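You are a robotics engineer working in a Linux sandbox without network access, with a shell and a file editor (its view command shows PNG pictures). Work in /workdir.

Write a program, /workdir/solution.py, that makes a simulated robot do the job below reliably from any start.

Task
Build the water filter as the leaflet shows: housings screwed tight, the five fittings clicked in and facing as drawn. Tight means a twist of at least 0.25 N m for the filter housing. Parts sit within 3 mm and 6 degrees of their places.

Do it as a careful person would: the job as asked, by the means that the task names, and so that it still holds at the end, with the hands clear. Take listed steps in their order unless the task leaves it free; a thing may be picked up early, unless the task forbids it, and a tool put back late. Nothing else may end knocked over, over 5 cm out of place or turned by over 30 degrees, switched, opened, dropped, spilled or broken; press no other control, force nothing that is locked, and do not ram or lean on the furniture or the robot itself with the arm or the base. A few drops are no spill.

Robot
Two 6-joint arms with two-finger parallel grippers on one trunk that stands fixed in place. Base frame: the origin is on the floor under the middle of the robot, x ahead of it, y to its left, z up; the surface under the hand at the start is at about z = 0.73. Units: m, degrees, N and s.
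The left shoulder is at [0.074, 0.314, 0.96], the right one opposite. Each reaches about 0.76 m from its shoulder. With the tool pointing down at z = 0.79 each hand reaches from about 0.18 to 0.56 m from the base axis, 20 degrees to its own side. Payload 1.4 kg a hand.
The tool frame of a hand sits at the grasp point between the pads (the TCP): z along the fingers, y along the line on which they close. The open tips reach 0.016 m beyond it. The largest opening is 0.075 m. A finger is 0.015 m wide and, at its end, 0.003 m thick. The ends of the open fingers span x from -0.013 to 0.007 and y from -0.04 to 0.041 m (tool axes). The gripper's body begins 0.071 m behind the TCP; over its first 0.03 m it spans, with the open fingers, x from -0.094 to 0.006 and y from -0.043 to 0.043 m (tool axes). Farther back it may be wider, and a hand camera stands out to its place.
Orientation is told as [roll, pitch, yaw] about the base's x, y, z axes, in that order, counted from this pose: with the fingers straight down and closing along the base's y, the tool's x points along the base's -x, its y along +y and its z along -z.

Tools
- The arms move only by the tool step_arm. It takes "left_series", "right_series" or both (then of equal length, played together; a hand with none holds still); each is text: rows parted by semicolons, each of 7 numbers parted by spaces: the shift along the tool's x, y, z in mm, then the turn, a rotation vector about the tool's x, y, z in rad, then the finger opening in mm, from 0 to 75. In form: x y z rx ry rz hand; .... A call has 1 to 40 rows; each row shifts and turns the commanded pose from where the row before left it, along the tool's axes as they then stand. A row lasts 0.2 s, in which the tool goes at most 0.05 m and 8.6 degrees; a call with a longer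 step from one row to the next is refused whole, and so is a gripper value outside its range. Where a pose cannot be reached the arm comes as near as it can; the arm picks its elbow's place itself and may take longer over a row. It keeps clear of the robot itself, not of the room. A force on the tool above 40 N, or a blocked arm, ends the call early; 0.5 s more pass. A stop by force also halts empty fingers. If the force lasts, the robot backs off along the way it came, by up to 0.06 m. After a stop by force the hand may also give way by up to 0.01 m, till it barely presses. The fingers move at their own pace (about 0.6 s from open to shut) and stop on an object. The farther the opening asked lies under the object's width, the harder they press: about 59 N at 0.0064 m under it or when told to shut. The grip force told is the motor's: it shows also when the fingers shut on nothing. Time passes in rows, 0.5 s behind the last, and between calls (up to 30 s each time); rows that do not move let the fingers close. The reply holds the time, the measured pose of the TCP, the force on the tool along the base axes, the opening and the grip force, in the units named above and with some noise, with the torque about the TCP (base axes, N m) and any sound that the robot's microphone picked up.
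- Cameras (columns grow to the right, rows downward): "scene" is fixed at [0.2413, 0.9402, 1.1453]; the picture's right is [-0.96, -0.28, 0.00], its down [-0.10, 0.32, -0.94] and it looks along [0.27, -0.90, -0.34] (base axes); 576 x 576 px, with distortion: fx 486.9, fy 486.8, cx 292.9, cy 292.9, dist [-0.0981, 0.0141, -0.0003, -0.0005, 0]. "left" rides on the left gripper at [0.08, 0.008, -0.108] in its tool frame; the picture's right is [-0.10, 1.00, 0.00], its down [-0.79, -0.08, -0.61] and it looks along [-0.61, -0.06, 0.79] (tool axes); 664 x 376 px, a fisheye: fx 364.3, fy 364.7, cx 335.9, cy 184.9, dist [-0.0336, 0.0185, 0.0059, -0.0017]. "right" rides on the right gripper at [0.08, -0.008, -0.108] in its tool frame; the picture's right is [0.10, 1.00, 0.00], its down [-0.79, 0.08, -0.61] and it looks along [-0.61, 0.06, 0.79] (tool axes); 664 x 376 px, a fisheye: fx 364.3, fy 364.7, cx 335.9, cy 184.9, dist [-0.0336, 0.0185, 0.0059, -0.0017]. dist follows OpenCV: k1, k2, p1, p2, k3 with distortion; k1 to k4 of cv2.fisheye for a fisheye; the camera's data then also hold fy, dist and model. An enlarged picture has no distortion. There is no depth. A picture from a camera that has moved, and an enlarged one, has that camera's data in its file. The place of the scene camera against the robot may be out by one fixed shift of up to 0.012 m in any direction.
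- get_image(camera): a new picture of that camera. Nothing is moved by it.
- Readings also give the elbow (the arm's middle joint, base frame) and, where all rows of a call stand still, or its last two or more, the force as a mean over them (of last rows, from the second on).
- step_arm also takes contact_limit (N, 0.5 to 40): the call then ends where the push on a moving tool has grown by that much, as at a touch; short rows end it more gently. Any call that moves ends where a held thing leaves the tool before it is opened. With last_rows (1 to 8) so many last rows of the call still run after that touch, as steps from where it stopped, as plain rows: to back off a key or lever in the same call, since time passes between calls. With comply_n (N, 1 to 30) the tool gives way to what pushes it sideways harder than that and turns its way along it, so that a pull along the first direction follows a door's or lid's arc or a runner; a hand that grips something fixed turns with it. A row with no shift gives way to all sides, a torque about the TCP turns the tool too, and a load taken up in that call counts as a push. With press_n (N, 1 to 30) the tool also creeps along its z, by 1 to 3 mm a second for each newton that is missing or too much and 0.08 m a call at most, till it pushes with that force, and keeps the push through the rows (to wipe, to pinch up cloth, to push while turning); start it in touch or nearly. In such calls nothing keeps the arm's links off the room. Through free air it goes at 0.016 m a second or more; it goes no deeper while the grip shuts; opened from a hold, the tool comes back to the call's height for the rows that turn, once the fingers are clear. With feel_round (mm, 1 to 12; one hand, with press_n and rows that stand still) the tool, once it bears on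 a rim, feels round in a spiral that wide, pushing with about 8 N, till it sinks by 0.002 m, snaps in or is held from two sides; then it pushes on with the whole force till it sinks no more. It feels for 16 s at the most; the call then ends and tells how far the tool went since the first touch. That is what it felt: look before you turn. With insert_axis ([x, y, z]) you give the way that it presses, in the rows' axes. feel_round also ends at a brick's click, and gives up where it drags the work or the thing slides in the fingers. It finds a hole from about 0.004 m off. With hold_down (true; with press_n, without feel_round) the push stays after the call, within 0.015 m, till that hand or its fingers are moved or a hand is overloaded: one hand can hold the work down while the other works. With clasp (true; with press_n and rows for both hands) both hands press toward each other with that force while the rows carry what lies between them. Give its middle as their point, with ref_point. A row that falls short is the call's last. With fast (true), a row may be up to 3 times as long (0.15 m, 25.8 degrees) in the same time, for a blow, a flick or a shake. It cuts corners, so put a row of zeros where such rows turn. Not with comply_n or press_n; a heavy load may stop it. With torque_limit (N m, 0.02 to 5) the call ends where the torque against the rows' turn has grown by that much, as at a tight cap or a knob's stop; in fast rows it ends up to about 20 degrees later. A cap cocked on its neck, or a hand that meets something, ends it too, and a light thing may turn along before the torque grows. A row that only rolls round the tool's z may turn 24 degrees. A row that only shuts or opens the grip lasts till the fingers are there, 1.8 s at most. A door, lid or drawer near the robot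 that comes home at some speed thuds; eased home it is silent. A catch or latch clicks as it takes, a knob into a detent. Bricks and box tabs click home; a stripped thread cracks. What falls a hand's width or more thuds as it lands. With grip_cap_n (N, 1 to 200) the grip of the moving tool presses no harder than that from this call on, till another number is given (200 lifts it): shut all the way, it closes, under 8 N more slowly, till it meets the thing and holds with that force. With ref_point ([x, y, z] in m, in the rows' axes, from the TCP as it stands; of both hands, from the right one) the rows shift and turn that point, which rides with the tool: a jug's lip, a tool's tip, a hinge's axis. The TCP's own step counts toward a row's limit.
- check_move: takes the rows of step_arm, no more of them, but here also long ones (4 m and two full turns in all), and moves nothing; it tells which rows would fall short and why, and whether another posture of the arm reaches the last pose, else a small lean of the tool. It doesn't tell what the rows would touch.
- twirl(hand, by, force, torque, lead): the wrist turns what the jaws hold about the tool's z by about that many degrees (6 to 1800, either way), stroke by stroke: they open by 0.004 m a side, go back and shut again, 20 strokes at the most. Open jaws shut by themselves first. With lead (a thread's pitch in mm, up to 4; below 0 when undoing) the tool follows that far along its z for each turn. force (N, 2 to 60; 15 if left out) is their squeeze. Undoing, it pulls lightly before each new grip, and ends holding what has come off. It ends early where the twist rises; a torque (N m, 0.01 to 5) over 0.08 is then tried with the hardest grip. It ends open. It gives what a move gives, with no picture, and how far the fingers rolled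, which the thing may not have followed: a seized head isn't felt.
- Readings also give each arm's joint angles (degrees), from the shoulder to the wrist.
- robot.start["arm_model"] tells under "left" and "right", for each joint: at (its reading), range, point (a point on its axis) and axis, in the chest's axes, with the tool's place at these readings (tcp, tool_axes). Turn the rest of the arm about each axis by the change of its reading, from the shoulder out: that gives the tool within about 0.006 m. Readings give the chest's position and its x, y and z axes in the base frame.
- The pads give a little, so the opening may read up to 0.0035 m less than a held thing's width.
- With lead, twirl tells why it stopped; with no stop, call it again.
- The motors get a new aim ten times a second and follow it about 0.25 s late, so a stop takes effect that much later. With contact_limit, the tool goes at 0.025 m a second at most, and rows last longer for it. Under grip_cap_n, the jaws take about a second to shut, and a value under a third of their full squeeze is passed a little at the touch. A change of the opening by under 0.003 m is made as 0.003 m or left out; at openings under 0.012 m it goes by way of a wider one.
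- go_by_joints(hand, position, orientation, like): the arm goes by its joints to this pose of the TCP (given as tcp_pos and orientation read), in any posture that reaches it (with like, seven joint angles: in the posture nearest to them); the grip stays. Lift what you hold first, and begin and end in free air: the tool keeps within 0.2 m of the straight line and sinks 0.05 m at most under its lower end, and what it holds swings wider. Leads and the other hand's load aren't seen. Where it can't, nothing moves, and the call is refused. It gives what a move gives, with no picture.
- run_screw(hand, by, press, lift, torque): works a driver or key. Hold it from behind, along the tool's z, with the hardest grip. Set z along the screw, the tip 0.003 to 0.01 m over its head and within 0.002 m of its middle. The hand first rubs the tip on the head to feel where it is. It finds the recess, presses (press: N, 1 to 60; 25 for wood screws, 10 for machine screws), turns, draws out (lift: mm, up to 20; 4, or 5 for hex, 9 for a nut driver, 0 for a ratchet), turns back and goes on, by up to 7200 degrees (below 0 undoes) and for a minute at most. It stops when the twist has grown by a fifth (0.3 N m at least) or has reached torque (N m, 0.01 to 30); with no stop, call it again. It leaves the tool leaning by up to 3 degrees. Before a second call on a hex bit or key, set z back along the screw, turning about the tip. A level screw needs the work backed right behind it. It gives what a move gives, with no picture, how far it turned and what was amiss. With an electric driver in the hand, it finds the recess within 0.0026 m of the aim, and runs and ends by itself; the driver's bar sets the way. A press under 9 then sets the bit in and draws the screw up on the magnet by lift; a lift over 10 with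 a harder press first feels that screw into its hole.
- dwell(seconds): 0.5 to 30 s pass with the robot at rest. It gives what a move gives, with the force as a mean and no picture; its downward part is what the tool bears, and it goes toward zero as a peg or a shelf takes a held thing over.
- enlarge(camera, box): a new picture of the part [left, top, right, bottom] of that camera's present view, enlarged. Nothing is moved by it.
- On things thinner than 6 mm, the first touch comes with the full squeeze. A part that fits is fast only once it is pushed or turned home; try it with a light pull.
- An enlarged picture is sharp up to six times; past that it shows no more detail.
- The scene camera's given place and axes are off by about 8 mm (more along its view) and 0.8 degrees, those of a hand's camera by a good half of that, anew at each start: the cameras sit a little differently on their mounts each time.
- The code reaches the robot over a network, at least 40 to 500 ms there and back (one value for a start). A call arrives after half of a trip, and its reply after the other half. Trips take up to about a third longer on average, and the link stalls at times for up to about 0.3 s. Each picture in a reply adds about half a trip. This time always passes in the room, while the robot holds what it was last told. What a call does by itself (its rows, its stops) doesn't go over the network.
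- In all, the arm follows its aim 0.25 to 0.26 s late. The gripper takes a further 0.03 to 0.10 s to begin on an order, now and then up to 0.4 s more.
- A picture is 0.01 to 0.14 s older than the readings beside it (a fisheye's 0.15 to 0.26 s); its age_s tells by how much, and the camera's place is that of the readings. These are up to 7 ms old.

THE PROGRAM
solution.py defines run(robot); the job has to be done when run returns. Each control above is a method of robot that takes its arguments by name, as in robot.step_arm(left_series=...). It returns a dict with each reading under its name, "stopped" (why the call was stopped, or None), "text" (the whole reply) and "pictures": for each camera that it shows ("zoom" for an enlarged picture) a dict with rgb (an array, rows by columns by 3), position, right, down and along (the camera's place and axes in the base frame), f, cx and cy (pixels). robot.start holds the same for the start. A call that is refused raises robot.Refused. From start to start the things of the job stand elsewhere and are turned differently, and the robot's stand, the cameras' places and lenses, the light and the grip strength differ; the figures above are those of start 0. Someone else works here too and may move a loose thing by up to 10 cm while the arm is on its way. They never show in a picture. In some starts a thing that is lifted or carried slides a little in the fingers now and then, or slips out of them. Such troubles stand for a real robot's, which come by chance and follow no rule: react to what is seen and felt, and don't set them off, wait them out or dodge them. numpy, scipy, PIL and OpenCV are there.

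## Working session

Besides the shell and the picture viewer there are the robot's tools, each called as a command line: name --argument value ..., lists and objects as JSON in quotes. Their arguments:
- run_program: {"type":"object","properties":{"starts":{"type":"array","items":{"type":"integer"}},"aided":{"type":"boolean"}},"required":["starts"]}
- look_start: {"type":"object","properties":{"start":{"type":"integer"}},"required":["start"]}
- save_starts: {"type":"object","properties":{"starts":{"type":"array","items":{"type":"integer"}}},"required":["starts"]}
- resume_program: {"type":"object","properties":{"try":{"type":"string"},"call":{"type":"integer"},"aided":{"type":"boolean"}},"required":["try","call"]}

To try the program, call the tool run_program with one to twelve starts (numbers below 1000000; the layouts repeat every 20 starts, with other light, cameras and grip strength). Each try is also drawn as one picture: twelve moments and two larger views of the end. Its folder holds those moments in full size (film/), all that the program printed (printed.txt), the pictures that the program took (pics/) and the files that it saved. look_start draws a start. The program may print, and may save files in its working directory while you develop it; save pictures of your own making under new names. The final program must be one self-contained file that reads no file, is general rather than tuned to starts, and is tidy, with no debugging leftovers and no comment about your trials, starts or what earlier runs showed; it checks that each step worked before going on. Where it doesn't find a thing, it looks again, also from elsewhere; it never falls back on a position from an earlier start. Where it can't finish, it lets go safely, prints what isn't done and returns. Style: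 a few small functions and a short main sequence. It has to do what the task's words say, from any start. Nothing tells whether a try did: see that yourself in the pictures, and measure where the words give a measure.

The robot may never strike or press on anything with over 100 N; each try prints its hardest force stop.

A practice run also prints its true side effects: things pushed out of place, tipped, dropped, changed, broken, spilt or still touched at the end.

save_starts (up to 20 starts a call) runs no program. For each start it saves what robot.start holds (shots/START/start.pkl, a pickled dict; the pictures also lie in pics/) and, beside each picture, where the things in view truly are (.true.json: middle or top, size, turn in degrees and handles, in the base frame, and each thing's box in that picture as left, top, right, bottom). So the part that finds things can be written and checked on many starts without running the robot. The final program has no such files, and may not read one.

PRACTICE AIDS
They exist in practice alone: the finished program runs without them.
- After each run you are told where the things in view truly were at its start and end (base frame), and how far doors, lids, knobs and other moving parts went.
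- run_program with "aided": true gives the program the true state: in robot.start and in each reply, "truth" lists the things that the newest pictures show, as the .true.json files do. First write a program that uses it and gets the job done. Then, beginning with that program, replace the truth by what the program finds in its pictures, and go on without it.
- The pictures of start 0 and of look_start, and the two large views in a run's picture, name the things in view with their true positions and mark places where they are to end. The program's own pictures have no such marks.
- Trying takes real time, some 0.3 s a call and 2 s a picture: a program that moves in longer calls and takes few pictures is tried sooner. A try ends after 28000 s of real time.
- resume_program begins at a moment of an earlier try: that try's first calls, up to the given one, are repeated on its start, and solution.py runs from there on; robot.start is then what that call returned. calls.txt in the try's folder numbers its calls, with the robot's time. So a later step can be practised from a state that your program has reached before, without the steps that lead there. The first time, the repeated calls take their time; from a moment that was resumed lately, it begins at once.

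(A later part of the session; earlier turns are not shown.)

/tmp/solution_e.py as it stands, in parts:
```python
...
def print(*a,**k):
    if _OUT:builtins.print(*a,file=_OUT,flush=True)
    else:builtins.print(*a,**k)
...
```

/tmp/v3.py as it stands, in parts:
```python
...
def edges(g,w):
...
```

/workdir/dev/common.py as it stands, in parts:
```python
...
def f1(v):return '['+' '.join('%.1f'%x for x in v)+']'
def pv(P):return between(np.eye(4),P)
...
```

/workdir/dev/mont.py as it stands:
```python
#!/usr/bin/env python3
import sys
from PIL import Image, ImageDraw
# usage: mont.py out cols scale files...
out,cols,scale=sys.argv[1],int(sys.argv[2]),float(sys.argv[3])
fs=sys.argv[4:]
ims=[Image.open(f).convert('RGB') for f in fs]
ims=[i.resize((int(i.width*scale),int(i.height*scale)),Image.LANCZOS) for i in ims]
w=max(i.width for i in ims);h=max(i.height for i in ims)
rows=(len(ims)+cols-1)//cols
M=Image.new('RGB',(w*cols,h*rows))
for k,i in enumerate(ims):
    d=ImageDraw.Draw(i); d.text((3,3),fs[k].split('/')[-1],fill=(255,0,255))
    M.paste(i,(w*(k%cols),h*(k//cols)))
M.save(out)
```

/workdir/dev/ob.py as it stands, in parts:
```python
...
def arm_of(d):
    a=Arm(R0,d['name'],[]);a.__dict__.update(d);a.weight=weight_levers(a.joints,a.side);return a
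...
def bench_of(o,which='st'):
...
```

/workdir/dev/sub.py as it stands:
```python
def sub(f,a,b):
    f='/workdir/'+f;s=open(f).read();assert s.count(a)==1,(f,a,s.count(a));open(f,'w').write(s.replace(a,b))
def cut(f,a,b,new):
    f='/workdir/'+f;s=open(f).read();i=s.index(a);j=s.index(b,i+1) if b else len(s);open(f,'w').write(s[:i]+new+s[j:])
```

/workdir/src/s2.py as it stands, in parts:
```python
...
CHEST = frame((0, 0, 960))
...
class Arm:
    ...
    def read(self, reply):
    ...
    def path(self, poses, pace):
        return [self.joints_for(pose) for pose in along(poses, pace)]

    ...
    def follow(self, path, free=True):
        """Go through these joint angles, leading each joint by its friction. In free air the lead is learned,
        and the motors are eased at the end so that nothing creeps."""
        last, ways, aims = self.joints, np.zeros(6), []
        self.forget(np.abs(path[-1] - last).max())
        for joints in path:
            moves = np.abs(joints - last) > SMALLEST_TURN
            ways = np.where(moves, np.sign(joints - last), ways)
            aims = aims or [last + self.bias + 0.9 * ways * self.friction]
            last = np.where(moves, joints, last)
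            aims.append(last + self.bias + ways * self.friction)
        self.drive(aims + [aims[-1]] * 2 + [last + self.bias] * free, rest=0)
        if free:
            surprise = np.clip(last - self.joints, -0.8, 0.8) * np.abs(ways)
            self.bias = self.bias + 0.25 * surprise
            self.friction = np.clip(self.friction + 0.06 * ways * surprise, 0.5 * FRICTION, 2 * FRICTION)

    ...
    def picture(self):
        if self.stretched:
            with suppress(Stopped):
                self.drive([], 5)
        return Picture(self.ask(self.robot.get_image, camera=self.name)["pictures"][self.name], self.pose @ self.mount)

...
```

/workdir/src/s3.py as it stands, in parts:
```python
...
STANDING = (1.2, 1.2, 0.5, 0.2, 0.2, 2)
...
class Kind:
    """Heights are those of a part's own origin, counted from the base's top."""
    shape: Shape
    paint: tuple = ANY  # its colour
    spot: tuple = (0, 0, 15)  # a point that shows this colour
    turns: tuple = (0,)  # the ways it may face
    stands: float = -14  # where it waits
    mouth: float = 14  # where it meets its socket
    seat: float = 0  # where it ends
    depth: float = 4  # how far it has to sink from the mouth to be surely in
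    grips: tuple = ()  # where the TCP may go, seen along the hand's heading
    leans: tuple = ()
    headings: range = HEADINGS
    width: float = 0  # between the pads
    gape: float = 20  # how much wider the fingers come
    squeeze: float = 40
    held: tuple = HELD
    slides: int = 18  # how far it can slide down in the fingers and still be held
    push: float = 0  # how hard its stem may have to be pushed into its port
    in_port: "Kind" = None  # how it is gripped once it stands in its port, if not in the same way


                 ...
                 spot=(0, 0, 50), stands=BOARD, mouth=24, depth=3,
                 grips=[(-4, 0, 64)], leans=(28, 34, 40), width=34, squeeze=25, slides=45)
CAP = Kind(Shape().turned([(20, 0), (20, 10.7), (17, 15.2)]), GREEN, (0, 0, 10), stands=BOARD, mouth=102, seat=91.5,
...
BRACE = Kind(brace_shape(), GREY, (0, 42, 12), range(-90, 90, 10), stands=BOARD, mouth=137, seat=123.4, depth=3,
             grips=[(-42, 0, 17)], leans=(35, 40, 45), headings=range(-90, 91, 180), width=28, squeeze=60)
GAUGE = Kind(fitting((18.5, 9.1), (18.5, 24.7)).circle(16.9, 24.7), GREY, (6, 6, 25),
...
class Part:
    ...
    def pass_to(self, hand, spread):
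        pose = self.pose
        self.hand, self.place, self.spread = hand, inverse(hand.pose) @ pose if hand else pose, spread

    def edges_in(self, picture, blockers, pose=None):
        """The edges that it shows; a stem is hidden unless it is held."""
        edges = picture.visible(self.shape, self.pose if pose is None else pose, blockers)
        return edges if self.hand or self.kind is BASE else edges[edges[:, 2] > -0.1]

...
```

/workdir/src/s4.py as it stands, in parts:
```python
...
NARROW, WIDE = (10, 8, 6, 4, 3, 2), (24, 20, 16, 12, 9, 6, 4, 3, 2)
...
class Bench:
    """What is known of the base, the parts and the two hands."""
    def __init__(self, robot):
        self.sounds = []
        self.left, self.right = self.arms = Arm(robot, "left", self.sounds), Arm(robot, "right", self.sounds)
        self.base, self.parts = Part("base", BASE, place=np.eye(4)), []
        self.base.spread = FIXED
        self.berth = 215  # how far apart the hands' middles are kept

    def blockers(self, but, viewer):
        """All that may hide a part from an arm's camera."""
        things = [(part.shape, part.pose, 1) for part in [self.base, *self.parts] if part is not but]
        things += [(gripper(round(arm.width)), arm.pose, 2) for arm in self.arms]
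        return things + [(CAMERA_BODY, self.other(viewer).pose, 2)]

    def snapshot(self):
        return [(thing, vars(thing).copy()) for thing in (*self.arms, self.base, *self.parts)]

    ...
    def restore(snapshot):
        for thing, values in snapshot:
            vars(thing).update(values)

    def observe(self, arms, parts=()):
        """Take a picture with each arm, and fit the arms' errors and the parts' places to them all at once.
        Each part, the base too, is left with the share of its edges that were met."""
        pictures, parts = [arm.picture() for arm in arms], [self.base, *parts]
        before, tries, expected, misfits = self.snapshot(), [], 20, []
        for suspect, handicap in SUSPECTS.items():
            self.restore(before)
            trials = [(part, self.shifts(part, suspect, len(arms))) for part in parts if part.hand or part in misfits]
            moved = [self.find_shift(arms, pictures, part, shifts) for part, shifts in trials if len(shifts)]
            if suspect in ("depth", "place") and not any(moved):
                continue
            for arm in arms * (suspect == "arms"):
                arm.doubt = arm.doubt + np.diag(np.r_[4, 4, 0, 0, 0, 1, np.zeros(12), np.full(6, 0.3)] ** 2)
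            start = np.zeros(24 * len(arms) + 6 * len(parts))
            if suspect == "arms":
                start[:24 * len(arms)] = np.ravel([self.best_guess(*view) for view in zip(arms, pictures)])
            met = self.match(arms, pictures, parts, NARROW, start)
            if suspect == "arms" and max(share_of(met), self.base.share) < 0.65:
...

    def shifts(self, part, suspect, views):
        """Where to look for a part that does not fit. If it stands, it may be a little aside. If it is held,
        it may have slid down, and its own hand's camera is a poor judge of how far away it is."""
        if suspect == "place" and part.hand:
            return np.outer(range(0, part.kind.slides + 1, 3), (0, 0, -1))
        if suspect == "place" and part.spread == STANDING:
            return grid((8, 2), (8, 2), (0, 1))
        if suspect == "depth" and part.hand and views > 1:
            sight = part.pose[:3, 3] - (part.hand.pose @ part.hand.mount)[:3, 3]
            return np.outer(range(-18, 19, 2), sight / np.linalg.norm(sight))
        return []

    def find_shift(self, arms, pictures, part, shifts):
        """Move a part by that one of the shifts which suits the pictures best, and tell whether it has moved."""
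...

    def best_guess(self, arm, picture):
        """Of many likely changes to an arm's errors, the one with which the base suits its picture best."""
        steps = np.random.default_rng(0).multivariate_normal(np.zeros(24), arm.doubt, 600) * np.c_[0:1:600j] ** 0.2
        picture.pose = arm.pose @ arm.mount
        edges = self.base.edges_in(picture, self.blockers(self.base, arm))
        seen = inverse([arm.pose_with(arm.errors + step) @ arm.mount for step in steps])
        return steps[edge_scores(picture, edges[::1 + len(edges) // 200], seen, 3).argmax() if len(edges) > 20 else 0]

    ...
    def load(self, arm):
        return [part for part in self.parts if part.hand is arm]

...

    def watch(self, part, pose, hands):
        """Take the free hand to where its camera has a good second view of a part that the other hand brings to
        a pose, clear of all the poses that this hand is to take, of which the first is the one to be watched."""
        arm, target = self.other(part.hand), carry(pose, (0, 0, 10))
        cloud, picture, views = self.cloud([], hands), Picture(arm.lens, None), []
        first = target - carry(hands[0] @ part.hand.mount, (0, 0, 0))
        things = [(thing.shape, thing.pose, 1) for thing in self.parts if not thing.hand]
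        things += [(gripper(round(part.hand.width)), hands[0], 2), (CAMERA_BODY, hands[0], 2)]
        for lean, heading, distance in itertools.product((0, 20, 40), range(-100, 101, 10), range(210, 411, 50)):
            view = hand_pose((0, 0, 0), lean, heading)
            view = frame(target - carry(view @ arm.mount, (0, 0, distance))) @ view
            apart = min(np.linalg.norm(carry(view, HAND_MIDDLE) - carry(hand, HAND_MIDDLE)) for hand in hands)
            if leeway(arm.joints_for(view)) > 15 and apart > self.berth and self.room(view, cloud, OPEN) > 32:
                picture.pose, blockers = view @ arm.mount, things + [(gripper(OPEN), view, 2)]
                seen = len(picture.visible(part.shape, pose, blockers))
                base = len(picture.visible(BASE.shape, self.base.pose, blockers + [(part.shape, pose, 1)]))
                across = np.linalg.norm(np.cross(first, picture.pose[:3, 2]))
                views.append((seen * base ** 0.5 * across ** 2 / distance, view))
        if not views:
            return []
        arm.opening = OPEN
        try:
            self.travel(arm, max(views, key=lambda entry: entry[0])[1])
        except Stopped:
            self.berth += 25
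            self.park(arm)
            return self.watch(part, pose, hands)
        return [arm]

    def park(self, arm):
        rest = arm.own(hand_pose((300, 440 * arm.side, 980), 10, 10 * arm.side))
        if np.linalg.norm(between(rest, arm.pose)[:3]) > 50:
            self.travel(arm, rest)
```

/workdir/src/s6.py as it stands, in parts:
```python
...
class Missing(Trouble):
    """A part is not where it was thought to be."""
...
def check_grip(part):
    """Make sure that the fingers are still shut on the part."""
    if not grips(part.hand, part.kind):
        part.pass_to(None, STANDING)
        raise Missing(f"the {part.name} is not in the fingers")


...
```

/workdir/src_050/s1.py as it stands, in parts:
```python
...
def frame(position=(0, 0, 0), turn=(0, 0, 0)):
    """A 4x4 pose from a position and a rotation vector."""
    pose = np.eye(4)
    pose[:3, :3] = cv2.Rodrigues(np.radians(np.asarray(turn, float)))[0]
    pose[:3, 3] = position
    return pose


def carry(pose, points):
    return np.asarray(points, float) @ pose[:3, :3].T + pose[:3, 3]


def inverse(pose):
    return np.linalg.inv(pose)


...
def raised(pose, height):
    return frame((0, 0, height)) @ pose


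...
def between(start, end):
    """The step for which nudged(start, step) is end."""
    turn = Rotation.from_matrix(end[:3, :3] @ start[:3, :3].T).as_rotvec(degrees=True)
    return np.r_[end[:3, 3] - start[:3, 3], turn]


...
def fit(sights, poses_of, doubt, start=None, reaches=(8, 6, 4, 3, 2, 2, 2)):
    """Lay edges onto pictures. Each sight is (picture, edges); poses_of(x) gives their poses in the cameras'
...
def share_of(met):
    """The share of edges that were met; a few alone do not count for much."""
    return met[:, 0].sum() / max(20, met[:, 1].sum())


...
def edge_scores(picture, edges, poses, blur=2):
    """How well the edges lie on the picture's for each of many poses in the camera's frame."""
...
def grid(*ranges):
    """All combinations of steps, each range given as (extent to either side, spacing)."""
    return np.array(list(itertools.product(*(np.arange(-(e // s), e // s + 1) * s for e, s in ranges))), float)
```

```bash
cd /workdir && export OMP_NUM_THREADS=1 && python3 dev/mont.py /tmp/m.png 2 0.55 runs/053_start69/v0664_brace_bring_l.jpg runs/053_start69/v0664_brace_bring_r.jpg runs/053_start69/v0676_brace_enter_l.jpg runs/053_start69/v0705_brace_put_back_l.jpg; cat > /tmp/c.py <<'E'
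import sys;sys.path.insert(0,'dev')
from ob import *
O_=pickle.load(open('runs/053_start69/obs.pkl','rb'))
o=[o for o in O_ if o['tag']=='put_back'][0];a=arm_of(o['st']['arms'][0]);print('aim',a.aim,'joints',a.joints,'bias',a.bias,'cmd',(CHEST@a.command)[:3,3])
L={e['n']:e for e in pickle.load(open('runs/053_start69/log.pkl','rb'))}
for n in (702,703,704):
    print(n,{k:v for k,v in L[n]['r'].items() if k.startswith('left') or k in('stopped','clock','taken','stops so far')});print(L[n]['args'])
E
python3 /tmp/c.py
```

```text
aim [ 19.42  36.04 110.91  24.63  50.13 -62.78] joints [ 20.29  36.8  115.39  32.24  48.9  -61.1 ] bias [-0.35  2.21 -3.72  3.27  0.9  -0.62] cmd [385.79 103.66 773.64]
702 {'stopped': None, 'clock': 1678.7, 'left_tcp_pos': [0.5741, 0.1, 0.9127], 'left_orientation': [3.2, -42.8, -91.0], 'left_ft_force': [-2.6, -0.4, -0.4], 'left_moment': [-0.07, 0.0, 0.08], 'left_width': 0.027, 'left_finger_force': 51.6, 'left_joint angles': [13.3, 62.8, 0.0, 28.4, 73.7, 49.3, -70.9], 'left_elbow': [0.3081, 0.242, 1.0808], "left joints allow a turn about the tool's z of": [40.0, 0.0]}
{'left_series': '0.2000 -0.5000 -0.0000 0.0014 -0.0003 -0.0011 0.0000;0.3000 -0.4000 -0.1000 0.0013 -0.0002 -0.0012 0.0000;0.2000 -0.5000 -0.0000 0.0014 -0.0003 -0.0012 0.0000;0 0 0 0 0 0 0.0'}
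703 {'stopped': None, 'clock': 1681.2, 'left_tcp_pos': [0.5654, 0.1036, 0.9268], 'left_orientation': [1.3, -42.0, -89.8], 'left_ft_force': [6.5, -0.3, 0.6], 'left_moment': [-0.23, 0.08, 0.05], 'left_width': 0.027, 'left_finger_force': 51.2, 'left_joint angles': [13.2, 64.3, 0.0, 21.6, 80.6, 49.8, -71.2], 'left_elbow': [0.311, 0.2411, 1.0741], "left joints allow a turn about the tool's z of": [40.0, 0.0]}
{'left_series': '2.2000 -1.8000 2.0000 0.0066 0.0044 -0.0056 0.0000;-2.3000 -0.3000 -2.7000 0.0007 0.0002 -0.0006 0.0000;-2.5000 -0.4000 -2.9000 0.0001 0.0000 -0.0001 0.0000;-2.2000 -0.9000 -2.9000 0.0002 0.0001 -0.0001 0.0000;-8.0000 -0.6000 -9.3000 -0.0124 -0.0042 0.0109 0.0000;-2.0000 -1.3000 -2.8000 0.0001 0.0000 -0.0001 0.0000;-0.0000 -0.0000 -0.0000 -0.0000 0.0000 0.0000 0.0000;-0.0000 -0.0000 -0.0000 -0.0000 0.0000 0.0000 0.0000;3.6000 0.1000 4.1000 0.0062 0.0021 -0.0055 0.0000'}
704 {'stopped': None, 'clock': 1685.5, 'left_tcp_pos': [0.3217, 0.1186, 0.7614], 'left_orientation': [-26.8, -32.6, -71.7], 'left_ft_force': [-15.5, 3.5, 2.3], 'left_moment': [-0.18, 0.08, -0.76], 'left_width': 0.0269, 'left_finger_force': 50.9, 'left_joint angles': [20.1, 36.6, 0.0, 115.4, 32.2, 48.9, -61.1], 'left_elbow': [0.2271, 0.239, 1.172], "left joints allow a turn about the tool's z of": [50.0, -190.0]}
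{'left_series': '4.7000 -5.9000 0.4000 0.0166 0.0259 -0.0151 0.0000;-0.6000 -17.3000 -0.9000 -0.0015 0.0016 0.0006 0.0000;0.1000 -18.6000 -0.6000 -0.0007 0.0006 0.0001 0.0000;9.3000 -17.2000 11.2000 0.0105 0.0018 -0.0094 0.0000;9.5000 -17.1000 11.4000 0.0104 0.0019 -0.0094 0.0000;5.3000 -18.8000 12.8000 0.0210 -0.0244 -0.0096 0.0000;10.3000 -16.8000 11.8000 0.0105 0.0020 -0.0097 0.0000;10.5000 -16.7000 12.1000 0.0104 0.0020 -0.0098 0.0000;10.5000 -16.6000 12.4000 0.0110 0.0007 -0.0097 0.0000;10.9000 -16.3000 12.6000 0.0104 0.0020 -0.0098 0.0000;11.1000 -16.1000 12.9000 0.0103 0.0020 -0.0097 0.0000;11.3000 -16.0000 13.1000 0.0103 0.0020 -0.0098 0.0000;16.1000 -17.9000 16.9000 0.0215 0.0084 -0.0207 0.0000;-2.6000 23.3000 -5.3000 -0.0049 -0.0038 0.0025 0.0000;-2.4000 19.1000 -2.0000 0.0012 -0.0018 -0.0001 0.0000;-0.0000 0.0000 0.0000 -0.0000 -0.0000 0.0000 0.0000;-0.0000 0.0000 0.0000 -0.0000 -0.0000 0.0000 0.0000;-0.7000 0.1000 -0.7000 -0.0087 0.0097 0.0042 0.0000'}
```

View /tmp/m.png

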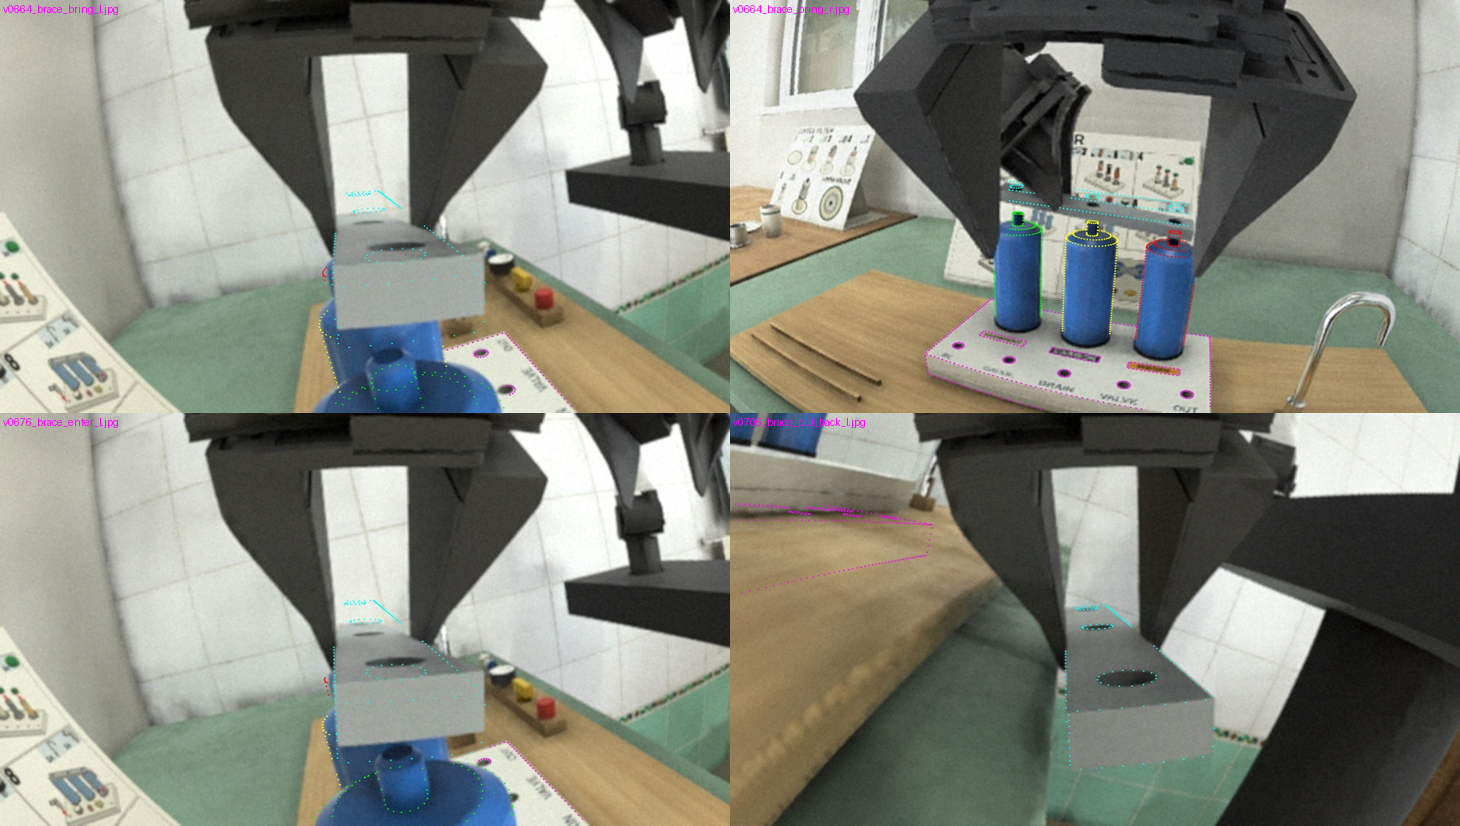

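```bash
cd /workdir && export OMP_NUM_THREADS=1 && cat > /tmp/c.py <<'E'
import sys;sys.path.insert(0,'dev')
from ob import *
for d in sorted(glob.glob('runs/053*')):
    O_=pickle.load(open(d+'/obs.pkl','rb'))
    B=np.array([[a['bias'] for a in o['st']['arms']] for o in O_]);k=np.abs(B).reshape(len(B),-1).max(1).argmax()
    pre=[i for i,o in enumerate(O_) if o['parts'][:1]==['brace']][0]
    print(d[-2:],'pre-brace max',np.abs(B[:pre]).max((0,1)),'all',np.abs(B).max((0,1)),O_[k]['tag'],O_[k]['parts'][:1])
m0=Bench.match
def match(b,arms,pics,parts,reaches,start=None):
    met=m0(b,arms,pics,parts,reaches,start);sus=sys._getframe(1).f_locals.get('suspect')
    print('   ',sus,'%.2f'%share_of(met),np.round([p.share for p in parts],2),f1(pv(parts[1].pose)),met[1::len(parts)].round().ravel());return met
Bench.match=match
for o in pickle.load(open('runs/053_start69/obs.pkl','rb')):
    if o['parts'][:1]==['brace'] and o['tag'] in('bring','enter'):
        b,P,arms=bench_of(o);print(o['tag'],f1(pv(P['brace'].pose)));S._obs(b,arms,[P[n] for n in o['parts']])
E
python3 /tmp/c.py
```

```text
63 pre-brace max [0.19 0.37 0.7  0.84 0.37 0.16] all [0.19 0.37 0.72 0.84 0.37 0.36] bring ['housing 1']
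64 pre-brace max [0.24 0.37 1.19 1.13 0.45 0.61] all [0.24 0.43 1.19 1.13 0.45 0.61] take ['housing 2']
65 pre-brace max [0.18 0.48 0.94 1.02 0.36 0.24] all [0.23 0.5  1.1  1.02 0.47 0.35] leave ['brace']
66 pre-brace max [0.14 0.35 0.67 0.88 0.24 0.36] all [0.14 0.35 0.67 0.88 0.33 0.44] enter ['housing 1']
67 pre-brace max [0.18 0.47 0.93 1.06 0.39 0.2 ] all [0.33 0.48 0.93 1.06 0.5  0.36] bring ['housing 3']
68 pre-brace max [0.26 0.39 0.56 1.01 0.41 0.37] all [0.26 0.44 0.77 1.01 0.43 0.43] enter ['housing 2']
69 pre-brace max [0.2  0.43 1.02 1.25 0.3  0.32] all [0.35 2.21 3.72 3.27 2.45 1.69] put_back ['brace']
70 pre-brace max [0.48 0.55 0.63 0.92 0.42 0.52] all [0.48 0.56 0.74 0.92 0.59 0.52] enter ['housing 3']
71 pre-brace max [0.26 0.54 0.66 1.01 0.44 0.31] all [0.26 0.7  0.76 1.01 0.44 0.32] enter ['resin cartridge']
72 pre-brace max [0.18 0.49 1.45 1.21 0.38 0.18] all [0.34 0.84 2.13 1.89 0.38 0.35] leave ['tap']
73 pre-brace max [0.22 0.51 0.68 0.92 0.35 0.33] all [0.22 0.51 0.68 0.92 0.45 0.33] bring ['housing 2']
74 pre-brace max [0.17 0.31 0.81 0.81 0.27 0.32] all [0.17 0.35 0.81 0.81 0.3  0.42] bring ['housing 1']
bring [32.9 -2.0 154.2 0.6 -9.2 -0.3]
    nothing 0.74 [0.95 0.43 0.84 0.8  0.66] [30.9 0.4 153.2 1.2 -8.3 -0.0] [ 41. 127.  86. 165.]
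    depth 0.73 [0.94 0.41 0.84 0.81 0.66] [30.9 3.6 153.6 1.2 -8.3 0.1] [ 39. 127.  81. 165.]
    arms 0.77 [0.98 0.46 0.82 0.81 0.75] [32.3 2.6 151.1 0.4 -8.3 0.5] [ 38. 128.  98. 166.]
enter [33.2 -2.9 149.2 -0.6 -9.3 -0.1]
    nothing 0.76 [0.98 0.47 0.87 0.84 0.63] [36.1 -2.2 150.0 -1.0 -10.0 0.4] [ 37. 128. 103. 168.]
    arms 0.78 [0.98 0.48 0.88 0.85 0.74] [37.7 -1.6 150.0 -1.1 -9.9 0.4] [ 40. 128. 103. 168.]
enter [32.7 0.6 147.9 0.0 -9.3 -0.1]
    nothing 0.76 [0.95 0.52 0.81 0.8  0.75] [34.5 1.8 148.5 -1.1 -11.8 0.6] [ 40. 142. 120. 166.]
    depth 0.77 [0.95 0.53 0.81 0.81 0.74] [33.7 2.0 148.7 -1.2 -11.4 0.2] [ 42. 132. 114. 166.]
    arms 0.76 [0.98 0.46 0.8  0.8  0.76] [35.7 2.9 148.9 -1.0 -11.5 0.9] [ 40. 142. 101. 166.]
```

```bash
cd /workdir && export OMP_NUM_THREADS=1 && cat > /tmp/c.py <<'E'
import sys;sys.path.insert(0,'dev')
from ob import *
for o in pickle.load(open('runs/053_start69/obs.pkl','rb')):
    if o['parts'][:1]==['brace'] and o['tag'] in('bring','enter'):
        b,P,arms=bench_of(o);part=P['brace'];print(o['tag'],f1(pv(part.pose)))
        pics=[a.picture() for a in arms]
        for arm,pic in zip(arms,pics):
            bl=b.blockers(part,arm);row=[]
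            for s in range(0,19,3):
                pose=frame((0,0,-s))@part.pose;e=part.edges_in(pic,bl,pose);e=e[np.abs(e[:,5])<0.5]
                row.append((len(e),round(edge_scores(pic,e,(inverse(pic.pose)@pose)[None],3)[0],3)))
            print('  ',arm.name,row)
        snap_=b.snapshot()
        for s in range(0,19,3):
            b.restore(snap_);part.place=inverse(part.hand.pose)@frame((0,0,-s))@part.pose
            met=b.match(arms,pics,[b.base]+[P[n] for n in o['parts']],NARROW)
            print('     from',s,'%.2f'%share_of(met),'%.2f'%part.share,f1(pv(part.pose)),f1(between(snap_[[t for t,_ in snap_].index(part)][1]['place'],part.place)))
E
python3 /tmp/c.py; sed -n '/^def edge_scores/,/^def grid/p' src/s1.py
```

```text
bring [32.9 -2.0 154.2 0.6 -9.2 -0.3]
   left [(125, np.float32(0.04)), (125, np.float32(0.012)), (127, np.float32(-0.011)), (130, np.float32(-0.025)), (154, np.float32(-0.031)), (181, np.float32(-0.013)), (212, np.float32(-0.016))]
   right [(168, np.float32(0.039)), (172, np.float32(0.06)), (177, np.float32(0.064)), (179, np.float32(0.047)), (183, np.float32(0.037)), (185, np.float32(0.037)), (187, np.float32(0.032))]
     from 0 0.74 0.43 [30.9 0.4 153.2 1.2 -8.3 -0.0] [-0.2 0.2 -0.6 0.1 0.0 -0.5]
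     from 3 0.74 0.45 [33.5 1.0 151.6 0.7 -9.4 0.7] [3.7 1.4 -0.2 -1.1 0.3 -0.1]
     from 6 0.73 0.41 [34.1 1.4 150.1 0.6 -10.4 0.7] [5.3 1.8 0.9 -1.8 0.1 0.4]
     from 9 0.74 0.38 [31.6 0.1 145.6 2.1 -8.2 -1.2] [8.7 -1.6 4.2 1.2 1.5 0.1]
     from 12 0.72 0.35 [31.6 1.9 143.5 1.4 -9.6 -1.7] [10.9 -2.0 5.4 0.6 0.8 1.5]
     from 15 0.71 0.33 [35.1 0.4 140.3 1.1 -11.5 1.2] [11.6 1.3 8.2 -2.9 0.7 0.9]
     from 18 0.72 0.36 [33.9 -0.3 137.1 0.3 -9.9 1.4] [12.7 -0.2 10.7 -2.0 -0.2 -0.3]
enter [33.2 -2.9 149.2 -0.6 -9.3 -0.1]
   left [(126, np.float32(0.042)), (125, np.float32(0.013)), (127, np.float32(0.001)), (131, np.float32(-0.005)), (154, np.float32(-0.017)), (176, np.float32(0.009)), (211, np.float32(-0.003))]
   right [(167, np.float32(0.069)), (170, np.float32(0.059)), (174, np.float32(0.048)), (179, np.float32(0.039)), (182, np.float32(0.029)), (185, np.float32(0.023)), (188, np.float32(0.028))]
     from 0 0.76 0.47 [36.1 -2.2 150.0 -1.0 -10.0 0.4] [-0.6 0.5 0.6 -0.4 -0.2 0.1]
     from 3 0.74 0.37 [35.7 -0.1 146.3 0.2 -8.6 -0.2] [3.3 -0.4 1.6 1.0 0.9 -0.5]
     from 6 0.76 0.45 [35.0 -1.7 142.7 1.3 -9.6 -1.0] [5.7 -1.8 4.9 0.9 1.8 0.8]
     from 9 0.77 0.45 [37.3 1.8 141.0 0.6 -10.2 0.3] [8.4 0.0 5.0 -0.4 1.2 0.4]
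     from 12 0.72 0.35 [36.9 -3.0 137.9 -1.1 -10.7 0.3] [7.8 -0.9 9.6 -0.9 -0.4 0.6]
     from 15 0.70 0.32 [35.4 -1.1 134.2 -0.2 -10.4 -0.1] [11.1 -2.9 10.7 -0.3 0.4 0.7]
     from 18 0.69 0.32 [37.8 -0.9 130.8 -0.5 -9.4 1.6] [13.6 -0.6 12.4 -1.0 0.3 -1.2]
enter [32.7 0.6 147.9 0.0 -9.3 -0.1]
   left [(126, np.float32(0.048)), (127, np.float32(0.015)), (130, np.float32(-0.009)), (149, np.float32(-0.009)), (151, np.float32(-0.023)), (157, np.float32(-0.0)), (164, np.float32(0.01))]
   right [(165, np.float32(0.069)), (169, np.float32(0.063)), (173, np.float32(0.052)), (176, np.float32(0.048)), (180, np.float32(0.043)), (183, np.float32(0.03)), (185, np.float32(0.017))]
     from 0 0.76 0.52 [34.5 1.8 148.5 -1.1 -11.8 0.6] [-0.5 1.4 -0.9 -2.3 -1.0 1.3]
     from 3 0.72 0.40 [35.2 2.3 145.3 0.1 -9.3 0.9] [2.4 1.2 2.0 -0.6 0.2 -0.5]
     from 6 0.79 0.56 [34.5 1.7 140.9 2.5 -10.7 0.0] [5.5 0.3 4.2 -0.9 2.4 1.1]
     from 9 0.76 0.48 [36.4 6.0 139.6 0.9 -11.1 0.7] [9.3 1.7 3.1 -1.8 0.9 0.9]
     from 12 0.75 0.44 [37.3 1.6 136.3 -0.4 -11.7 0.9] [8.4 2.3 7.3 -2.4 -0.3 1.1]
     from 15 0.69 0.35 [35.9 -0.1 133.6 -0.8 -11.1 0.7] [9.5 0.0 11.6 -1.8 -0.7 0.6]
     from 18 0.67 0.34 [34.0 -1.0 130.9 0.7 -10.7 -0.3] [11.4 -2.4 14.1 -0.6 0.6 1.0]
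def edge_scores(picture, edges, poses, blur=2):
    """How well the edges lie on the picture's for each of many poses in the camera's frame."""
    maps, scores = picture.edge_maps(blur), []
    for batch in np.array_split(poses, 1 + len(poses) * len(edges) // 200000):
        points = edges[:, :3] @ batch[:, :3, :3].transpose(0, 2, 1) + batch[:, None, :3, 3]
        pixels = picture.project(points)
        along = picture.project(points + edges[:, 3:] @ batch[:, :3, :3].transpose(0, 2, 1)) - pixels
        way = np.round(np.arctan2(along[..., 0], -along[..., 1]) * 8 / np.pi).astype(int) % 8
        inside = picture.within(pixels)
        column, row = np.moveaxis(np.round(pixels * inside[..., None]).astype(int), -1, 0)
        scores.append((maps[way, row, column] * inside).mean(1))
    return np.concatenate(scores)


def grid(*ranges):
```

```bash
cd /workdir && export OMP_NUM_THREADS=1 && cat > /tmp/c.py <<'E'
import sys;sys.path.insert(0,'dev')
from ob import *
for o in pickle.load(open('runs/053_start69/obs.pkl','rb')):
    if o['parts'][:1]==['brace'] and o['tag'] in('bring','enter'):
        b,P,arms=bench_of(o);part=P['brace'];print(o['tag'],f1(pv(part.pose)))
        pics=[a.picture() for a in arms];snap_=b.snapshot();p0=part.place
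        for s in (0,3,6):
          for w in (-9,-6,-3,3,6,9):
            b.restore(snap_);part.place=inverse(part.hand.pose)@frame((0,0,-s))@part.hand.pose@frame(turn=(0,w,0))@p0
            met=b.match(arms,pics,[b.base]+[P[n] for n in o['parts']],NARROW)
            if part.share>0.55:print('     from',s,w,'%.2f'%share_of(met),'%.2f'%part.share,f1(pv(part.pose)),f1(between(p0,part.place)))
E
python3 /tmp/c.py; grep -h ' bring .* brace ' runs/05[023]*/out.txt | sed 's/.*brace/brace/' | cut -c1-100 | sort | head -8
```

```text
bring [32.9 -2.0 154.2 0.6 -9.2 -0.3]
     from 0 3 0.78 0.66 [34.9 2.0 153.5 5.0 -9.6 1.7] [3.3 1.7 2.8 -1.3 4.6 -0.2]
     from 0 9 0.75 0.60 [31.5 1.6 148.8 8.7 -8.9 0.2] [4.6 -0.9 3.1 0.0 7.9 0.4]
     from 3 6 0.77 0.57 [33.2 1.4 145.5 7.2 -9.3 1.1] [5.8 1.3 3.8 -1.2 6.3 -0.1]
     from 3 9 0.76 0.57 [33.2 1.3 146.4 7.7 -10.3 1.0] [5.3 1.1 4.2 -1.7 6.8 0.8]
     from 6 3 0.82 0.71 [31.3 2.0 144.7 4.6 -9.2 -0.5] [7.5 0.1 1.4 -0.3 3.5 0.7]
     from 6 6 0.81 0.70 [34.6 1.7 144.0 5.9 -9.8 1.4] [7.1 2.1 5.4 -1.7 5.1 0.1]
enter [33.2 -2.9 149.2 -0.6 -9.3 -0.1]
     from 0 3 0.88 0.89 [37.3 -2.5 143.7 3.9 -10.7 1.2] [3.4 1.2 3.9 -1.4 4.7 0.4]
     from 0 6 0.85 0.76 [37.3 -2.8 144.1 4.3 -11.6 1.1] [2.8 1.0 3.9 -2.0 5.1 1.2]
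     from 0 9 0.78 0.57 [37.2 -1.8 144.5 7.4 -11.2 1.4] [3.6 0.9 3.6 -1.7 8.2 1.0]
     from 3 3 0.85 0.77 [37.1 -2.1 143.6 3.4 -10.7 0.7] [4.6 0.8 3.8 -1.0 4.1 0.6]
     from 3 6 0.89 0.88 [37.2 -2.4 143.7 3.9 -10.4 1.1] [3.6 0.8 4.1 -1.1 4.8 0.4]
     from 6 3 0.82 0.70 [37.0 -1.0 143.4 2.9 -10.4 0.3] [5.9 0.6 4.0 -0.5 3.5 0.5]
enter [32.7 0.6 147.9 0.0 -9.3 -0.1]
     from 0 3 0.89 0.90 [33.8 0.8 141.2 4.0 -9.8 0.4] [3.5 0.0 3.1 -0.6 4.2 0.5]
     from 0 6 0.81 0.61 [34.2 0.8 142.1 5.4 -11.2 0.7] [2.6 0.2 3.2 -1.7 5.6 1.4]
     from 3 3 0.86 0.79 [33.7 1.2 141.0 3.6 -9.9 0.1] [4.3 -0.1 3.1 -0.5 3.6 0.6]
     from 3 6 0.85 0.74 [36.8 1.3 140.5 4.7 -10.7 1.9] [4.7 2.7 3.9 -2.3 5.0 0.1]
     from 6 3 0.82 0.72 [33.5 1.7 140.9 3.3 -9.7 -0.4] [5.8 -0.4 3.5 0.1 3.2 0.7]
     from 6 6 0.80 0.67 [36.8 1.5 140.3 4.3 -10.9 1.5] [5.7 2.2 5.6 -2.0 4.4 0.4]
brace 0.44 d[0.0 0.1 -0.8] at[30.8 1.0 153.2 1.2 -8.4 -0.1] T30,1,150/-89.0/11 0.84 0.82 0.63 w27.0
brace 0.60 d[-0.0 0.0 -0.1] at[32.7 -1.4 162.2 0.6 -9.5 -0.1] T28,2,158/-90.0/9 0.67 0.70 0.85 w27.0
brace 0.68 d[1.1 -0.2 -0.7] at[33.8 4.2 155.6 1.0 -9.0 0.2] T26,-13,161/-93.0/9 0.78 0.89 0.90 w26.8
brace 0.86 d[-0.1 -0.1 0.0] at[34.8 -0.6 154.9 0.7 -8.9 0.0] T32,-2,160/-91.0/9 0.62 0.81 0.82 w27.2
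brace 0.86 d[0.2 0.1 0.1] at[32.6 -1.2 154.3 0.9 -8.2 0.4] T30,-2,160/-90.0/8 0.80 0.58 0.78 w26.9
brace 0.87 d[0.1 -0.1 -0.0] at[34.9 2.0 154.4 0.6 -8.9 -0.0] T34,2,160/-90.0/9 0.70 0.81 0.84 w27.3
brace 0.88 d[-0.0 0.0 0.1] at[32.9 -0.6 154.7 0.6 -8.8 -0.0] T30,-2,160/-91.0/9 0.65 0.84 0.90 w27.0
brace 0.88 d[-0.2 0.0 0.2] at[30.7 0.7 150.2 0.7 -8.2 -0.2] T28,1,156/-90.0/9 0.88 0.69 0.84 w27.0
```

```bash
cd /workdir && export OMP_NUM_THREADS=1 && cat > /tmp/p.py <<'E'
exec(open('dev/sub.py').read())
cut('src/s4.py','    def shifts(self','    def best_guess','''    def other_poses(self, part, suspect, views):
        """Where to look for a part that does not fit. If it stands, it may be a little aside. If it is held, it may
        have slid down or swung about the pads, and its own hand's camera is a poor judge of how far away it is."""
        if suspect == "place" and part.hand:
            swung = [part.hand.pose @ frame(turn=(0, angle, 0)) @ part.place for angle in part.kind.swings]
            return [raised(pose, -drop) for pose in swung for drop in part.kind.slides]
        if suspect == "place" and part.spread == STANDING:
            return [frame(shift) @ part.pose for shift in grid((8, 2), (8, 2), (0, 1))]
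        if suspect == "depth" and part.hand and views > 1:
            sight = part.pose[:3, 3] - (part.hand.pose @ part.hand.mount)[:3, 3]
            return [frame(sight / np.linalg.norm(sight) * far) @ part.pose for far in range(-18, 19, 2)]
        return []

    def pick_pose(self, arms, pictures, part, poses):
        """Move a part to that one of the poses which suits the pictures best, and tell whether it has moved.
        Where the poses differ in height alone, upright edges tell nothing."""
        before, scores = part.pose, np.zeros(len(poses))
        steepest = 0.5 if np.allclose(poses[0][:2], poses[-1][:2]) else 2
        for arm, picture in zip(arms, pictures):
            picture.pose, blockers = arm.pose @ arm.mount, self.blockers(part, arm)
            sets = [part.edges_in(picture, blockers, pose) for pose in poses]
            sets = [edges[np.abs(edges[:, 5]) < steepest] for edges in sets]
            scores += np.array([edge_scores(picture, edges, (inverse(picture.pose) @ pose)[None], 3)[0]
                                * min(len(edges), 30) ** 0.5 if len(edges) else 0 for edges, pose in zip(sets, poses)])
        best = poses[scores.argmax()]
        part.place = inverse(part.hand.pose) @ best if part.hand else best
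        return not np.allclose(best, before, atol=0.01)

''')
sub('src/s4.py','''            trials = [(part, self.shifts(part, suspect, len(arms))) for part in parts if part.hand or part in misfits]
            moved = [self.find_shift(arms, pictures, part, shifts) for part, shifts in trials if len(shifts)]
''','''            trials = {part: self.other_poses(part, suspect, len(arms)) for part in parts if part.hand or part in misfits}
            moved = [self.pick_pose(arms, pictures, part, poses) for part, poses in trials.items() if poses]
''')
sub('src/s3.py','''    slides: int = 18  # how far it can slide down in the fingers and still be held
''','''    slides: range = range(0, 19, 3)  # how far it may slide down in the fingers and still be held
    swings: tuple = (0,)  # how far it may swing about the pads
''')
s=open('src/s3.py').read().replace('slides=45','slides=range(0, 46, 3)');open('src/s3.py','w').write(s)
sub('src/s3.py','''width=28, squeeze=60)''','''width=28, squeeze=60,
             slides=range(0, 11, 2), swings=np.arange(-6, 13, 1.5))''')
E
python3 /tmp/p.py; dev/mk.sh; cat > /tmp/c.py <<'E'
import sys;sys.path.insert(0,'dev')
from ob import *
import time
for d in sorted(glob.glob('runs/05[023]*')):
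  for o in pickle.load(open(d+'/obs.pkl','rb')):
    if o['parts'][:1]==['brace'] and o['tag'] in('bring','enter','take') and o['after']['parts']['brace']['share']<0.8:
        b,P,arms=bench_of(o);part=P['brace'];p0=part.place;t=time.time();S._obs(b,arms,[P[n] for n in o['parts']])
        T=[t_ for t_ in o['truth'] if 'brace' in t_['name']]
        print(d[-11:],o['tag'],'was %.2f now %.2f'%(o['after']['parts']['brace']['share'],part.share),f1(carry(part.pose,(0,0,6))),f1(pv(part.pose)[3:]),f1(between(p0,part.place)),T and f1(np.array(T[0]['centre'])*1000-O),T and T[0].get('tilt'),'%.1fs'%(time.time()-t))
E
python3 /tmp/c.py
```

```text
050_start35 take was 0.73 now 0.73 [-153.1 8.8 15.7] [-0.0 1.2 3.4] [-0.6 0.5 -1.5 -0.4 -0.6 -0.4] [-158.5 2.0 15.0] 1 0.1s
050_start35 bring was 0.68 now 0.69 [32.9 4.1 161.5] [1.0 -9.0 0.1] [1.1 -0.2 -0.7 0.1 0.3 0.2] [26.5 -13.0 161.0] 9 3.8s
050_start35 enter was 0.73 now 0.73 [33.8 -11.7 146.8] [0.4 -7.7 -0.3] [-7.7 -0.2 8.8 0.9 -0.3 -0.5] [26.5 -17.0 147.0] 9 3.8s
050_start36 bring was 0.60 now 0.60 [31.7 -1.5 168.1] [0.6 -9.5 -0.1] [-0.0 0.0 -0.1 0.0 -0.0 -0.1] [28.5 2.0 158.0] 9 3.2s
053_start69 bring was 0.44 now 0.58 [32.1 0.9 151.8] [7.4 -9.2 1.0] [6.2 1.1 3.7 -1.0 6.4 -0.2] [30.5 1.0 150.0] 11 4.1s
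053_start69 enter was 0.47 now 0.88 [36.2 -2.9 149.6] [3.8 -10.7 1.1] [3.5 1.1 3.9 -1.4 4.7 0.4] [35.5 -3.0 149.0] 11 3.6s
053_start69 enter was 0.51 now 0.91 [32.8 0.3 147.0] [4.0 -9.7 0.3] [3.5 0.0 3.1 -0.6 4.2 0.5] [32.5 1.0 148.0] 11 4.1s
```

```bash
cd /workdir && export OMP_NUM_THREADS=1 && grep -A12 'STEP fit_brace' runs/050_start36/out.txt | cut -c1-190; cat > /tmp/c.py <<'E'
import sys;sys.path.insert(0,'dev')
from ob import *
m0=Bench.match
def match(b,arms,pics,parts,reaches,start=None):
    p0=parts[1].pose;met=m0(b,arms,pics,parts,reaches,start);sus=sys._getframe(1).f_locals.get('suspect')
    print('   ',sus,'%.2f'%share_of(met),np.round([p.share for p in parts],2),f1(pv(p0)),f1(pv(parts[1].pose)),met[1::len(parts)].round().ravel());return met
Bench.match=match
for d in('runs/050_start36','runs/053_start69'):
  for o in pickle.load(open(d+'/obs.pkl','rb')):
    if o['parts'][:1]==['brace'] and o['tag'] in('bring',):
        b,P,arms=bench_of(o);print(o['tag'],f1(pv(P['brace'].pose)));S._obs(b,arms,[P[n] for n in o['parts']])
E
python3 /tmp/c.py
```

```text
STEP fit_brace_brace call 687 t1661 cpu161
HOLD brace left z 17 lean 45 head -90 spin 0 mark -32.7
 690 seize b0.89 [-0.1 -0.0 -0.6] brace 0.94 d[1.0 -0.8 -0.0] at[-152.0 -0.5 -29.8 -0.1 -0.1 0.2] T-152,0,-24/-90.0/0 w48.1
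 698 take b0.94 [0.5 0.5 -0.1] brace 0.87 d[-0.9 -0.1 0.9] at[-152.0 0.7 7.2 0.7 0.5 -0.1] T-152,2,13/-90.0/1 w27.0
  eye [-241.4 -20.5 206.0]
 702 bring b0.86 [-1.2 0.1 -0.7] [-3.1 2.4 -1.1] brace 0.60 d[-0.0 0.0 -0.1] at[32.7 -1.4 162.2 0.6 -9.5 -0.1] T28,2,158/-90.0/9 0.67 0.70 0.85 w27.0
 705 enter b0.95 [0.4 0.5 -1.7] [-0.0 0.4 0.1] brace 0.90 d[-0.0 -0.0 0.1] at[33.9 3.5 143.3 0.2 -8.9 0.2] T30,4,150/-90.0/9 0.81 0.84 0.89 w27.0
    rub 713 [0.6 -0.3 -4.9 0.6 -0.5 -0.3]
    ~ 716 sink -89 [3.0 -0.6 4.7] M -0.02 w27.0
 722 leave b1.00 [-8.5 2.2 -5.0] brace 0.96 d[0.6 0.2 -0.1] at[35.1 0.2 123.3 0.3 -0.5 0.3] T34,0,129/-90.0/0 w42.1
STEP start_fitting_drain call 723 t1745 cpu167
HOLD drain left z 19 lean 45 head -50 spin 0 mark -6.1
 726 seize b0.96 [7.2 -1.6 0.8] drain 0.86 d[1.2 -1.1 0.4] at[-146.4 -195.8 -13.8 -0.1 0.2 -0.0] T-148,-195,-12/-90.0/0 w42.1
bring [34.0 -1.6 162.9 0.5 -9.9 -0.2]
    nothing 0.74 [0.86 0.6  0.66 0.7  0.83] [34.0 -1.6 162.9 0.5 -9.9 -0.2] [32.7 -1.4 162.1 0.6 -9.5 -0.1] [137. 148.  56. 174.]
    arms 0.75 [0.97 0.58 0.45 0.79 0.82] [34.0 -1.6 162.9 0.5 -9.9 -0.2] [29.6 10.3 160.2 1.1 -9.4 0.4] [136. 148.  43. 160.]
bring [32.9 -2.0 154.2 0.6 -9.2 -0.3]
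    nothing 0.74 [0.95 0.43 0.84 0.8  0.66] [32.9 -2.0 154.2 0.6 -9.2 -0.3] [30.9 0.4 153.2 1.2 -8.3 -0.0] [ 41. 127.  86. 165.]
    depth 0.73 [0.94 0.41 0.84 0.81 0.66] [33.0 -0.0 154.6 0.6 -9.2 -0.3] [30.9 3.6 153.6 1.2 -8.3 0.1] [ 39. 127.  81. 165.]
    place 0.76 [0.92 0.58 0.75 0.89 0.64] [33.6 -0.1 147.9 6.6 -9.0 0.2] [33.1 1.7 146.0 7.4 -9.2 1.0] [ 66. 130. 105. 167.]
    arms 0.77 [0.98 0.46 0.82 0.81 0.75] [32.9 -2.0 154.2 0.6 -9.2 -0.3] [32.3 2.6 151.1 0.4 -8.3 0.5] [ 38. 128.  98. 166.]
```

```bash
cd /workdir && export OMP_NUM_THREADS=1 && cat > /tmp/p.py <<'E'
exec(open('dev/sub.py').read())
sub('src/s2.py','''        if free:
            surprise = np.clip(last - self.joints, -0.8, 0.8) * np.abs(ways)
            self.bias = self.bias + 0.25 * surprise
''','''        if free and not self.stretched:
            surprise = np.clip(last - self.joints, -0.8, 0.8) * np.abs(ways)
            self.bias = np.clip(self.bias + 0.25 * surprise, -1.5, 1.5)
''')
sub('src/s6.py','''        part.pass_to(None, STANDING)
        raise Missing(f"the {part.name} is not in''','''        part.hand, part.place, part.spread = None, part.home, STANDING
        raise Missing(f"the {part.name} is not in''')
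sub('src/s4.py','''        self.berth = 215  # how far apart the hands' middles are kept
''','')
sub('src/s4.py','def watch(self, part, pose, hands):','def watch(self, part, pose, hands, berth=215):')
sub('src/s4.py','''to take, of which the first is the one to be watched."""''','''to take, of which the first is the one to be watched.
        The hands' middles stay a berth apart."""''')
sub('src/s4.py','apart > self.berth and','apart > berth and')
sub('src/s4.py','''            self.berth += 25
            self.park(arm)
            return self.watch(part, pose, hands)''','''            self.park(arm)
            return self.watch(part, pose, hands, berth + 35)''')
E
python3 /tmp/p.py; dev/mk.sh; cat src/s[1-7].py > /tmp/final.py; python3 -m pyflakes /tmp/final.py 2>&1 | head; awk 'length>120{print FNR": "$0}' /tmp/final.py; python3 - <<'E'
import ast,re
s=open('/tmp/final.py').read();t=ast.parse(s)
names=set()
for n in ast.walk(t):
    if isinstance(n,(ast.FunctionDef,ast.ClassDef)):names.add(n.name)
    if isinstance(n,ast.Name) and isinstance(n.ctx,ast.Store):names.add(n.id)
    if isinstance(n,ast.Attribute) and isinstance(n.ctx,ast.Store):names.add(n.attr)
    if isinstance(n,ast.arg):names.add(n.arg)
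    if isinstance(n,ast.alias):names.add(n.asname or n.name)
print([n for n in names if len(re.findall(r'\b%s\b'%n,s))<2])
print(sorted([(n.end_lineno-n.lineno+1,n.name) for n in ast.walk(t) if isinstance(n,ast.FunctionDef)])[-12:])
E
grep -c . /tmp/final.py; sed -n '/^def grid/,/^# ---/p' src/s1.py src/s2.py | head; grep -h 'eye' runs/053*/out.txt | sort | uniq -c | sort -rn | head -5; grep -c 'meet the other' runs/05[023]*/out.txt | grep -v ':0'
```

```text
python3.13: No module named pyflakes
817:             trials = {part: self.other_poses(part, suspect, len(arms)) for part in parts if part.hand or part in misfits}
[]
[(18, 'click_in'), (18, 'drive'), (19, 'enter'), (19, 'rehook_ring'), (20, 'choose_hold'), (21, 'likely_places'), (22, 'hook_ring'), (24, 'fit'), (28, 'match'), (28, 'watch'), (33, 'observe'), (38, 'tighten')]
1400
def grid(*ranges):
    """All combinations of steps, each range given as (extent to either side, spacing)."""
    return np.array(list(itertools.product(*(np.arange(-(e // s), e // s + 1) * s for e, s in ranges))), float)


# ---------------------------------------------------------------- the robot's build
      5   eye [-231.7 -64.7 202.4]
      5   eye [-228.3 -60.3 213.2]
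      5   eye [-224.7 -64.7 214.5]
      2   eye NONE
      1   eye [-98.6 97.3 77.4]
runs/052_start62/out.txt:4
runs/053_start69/out.txt:4
runs/053_start71/out.txt:4
runs/053_start73/out.txt:4
```

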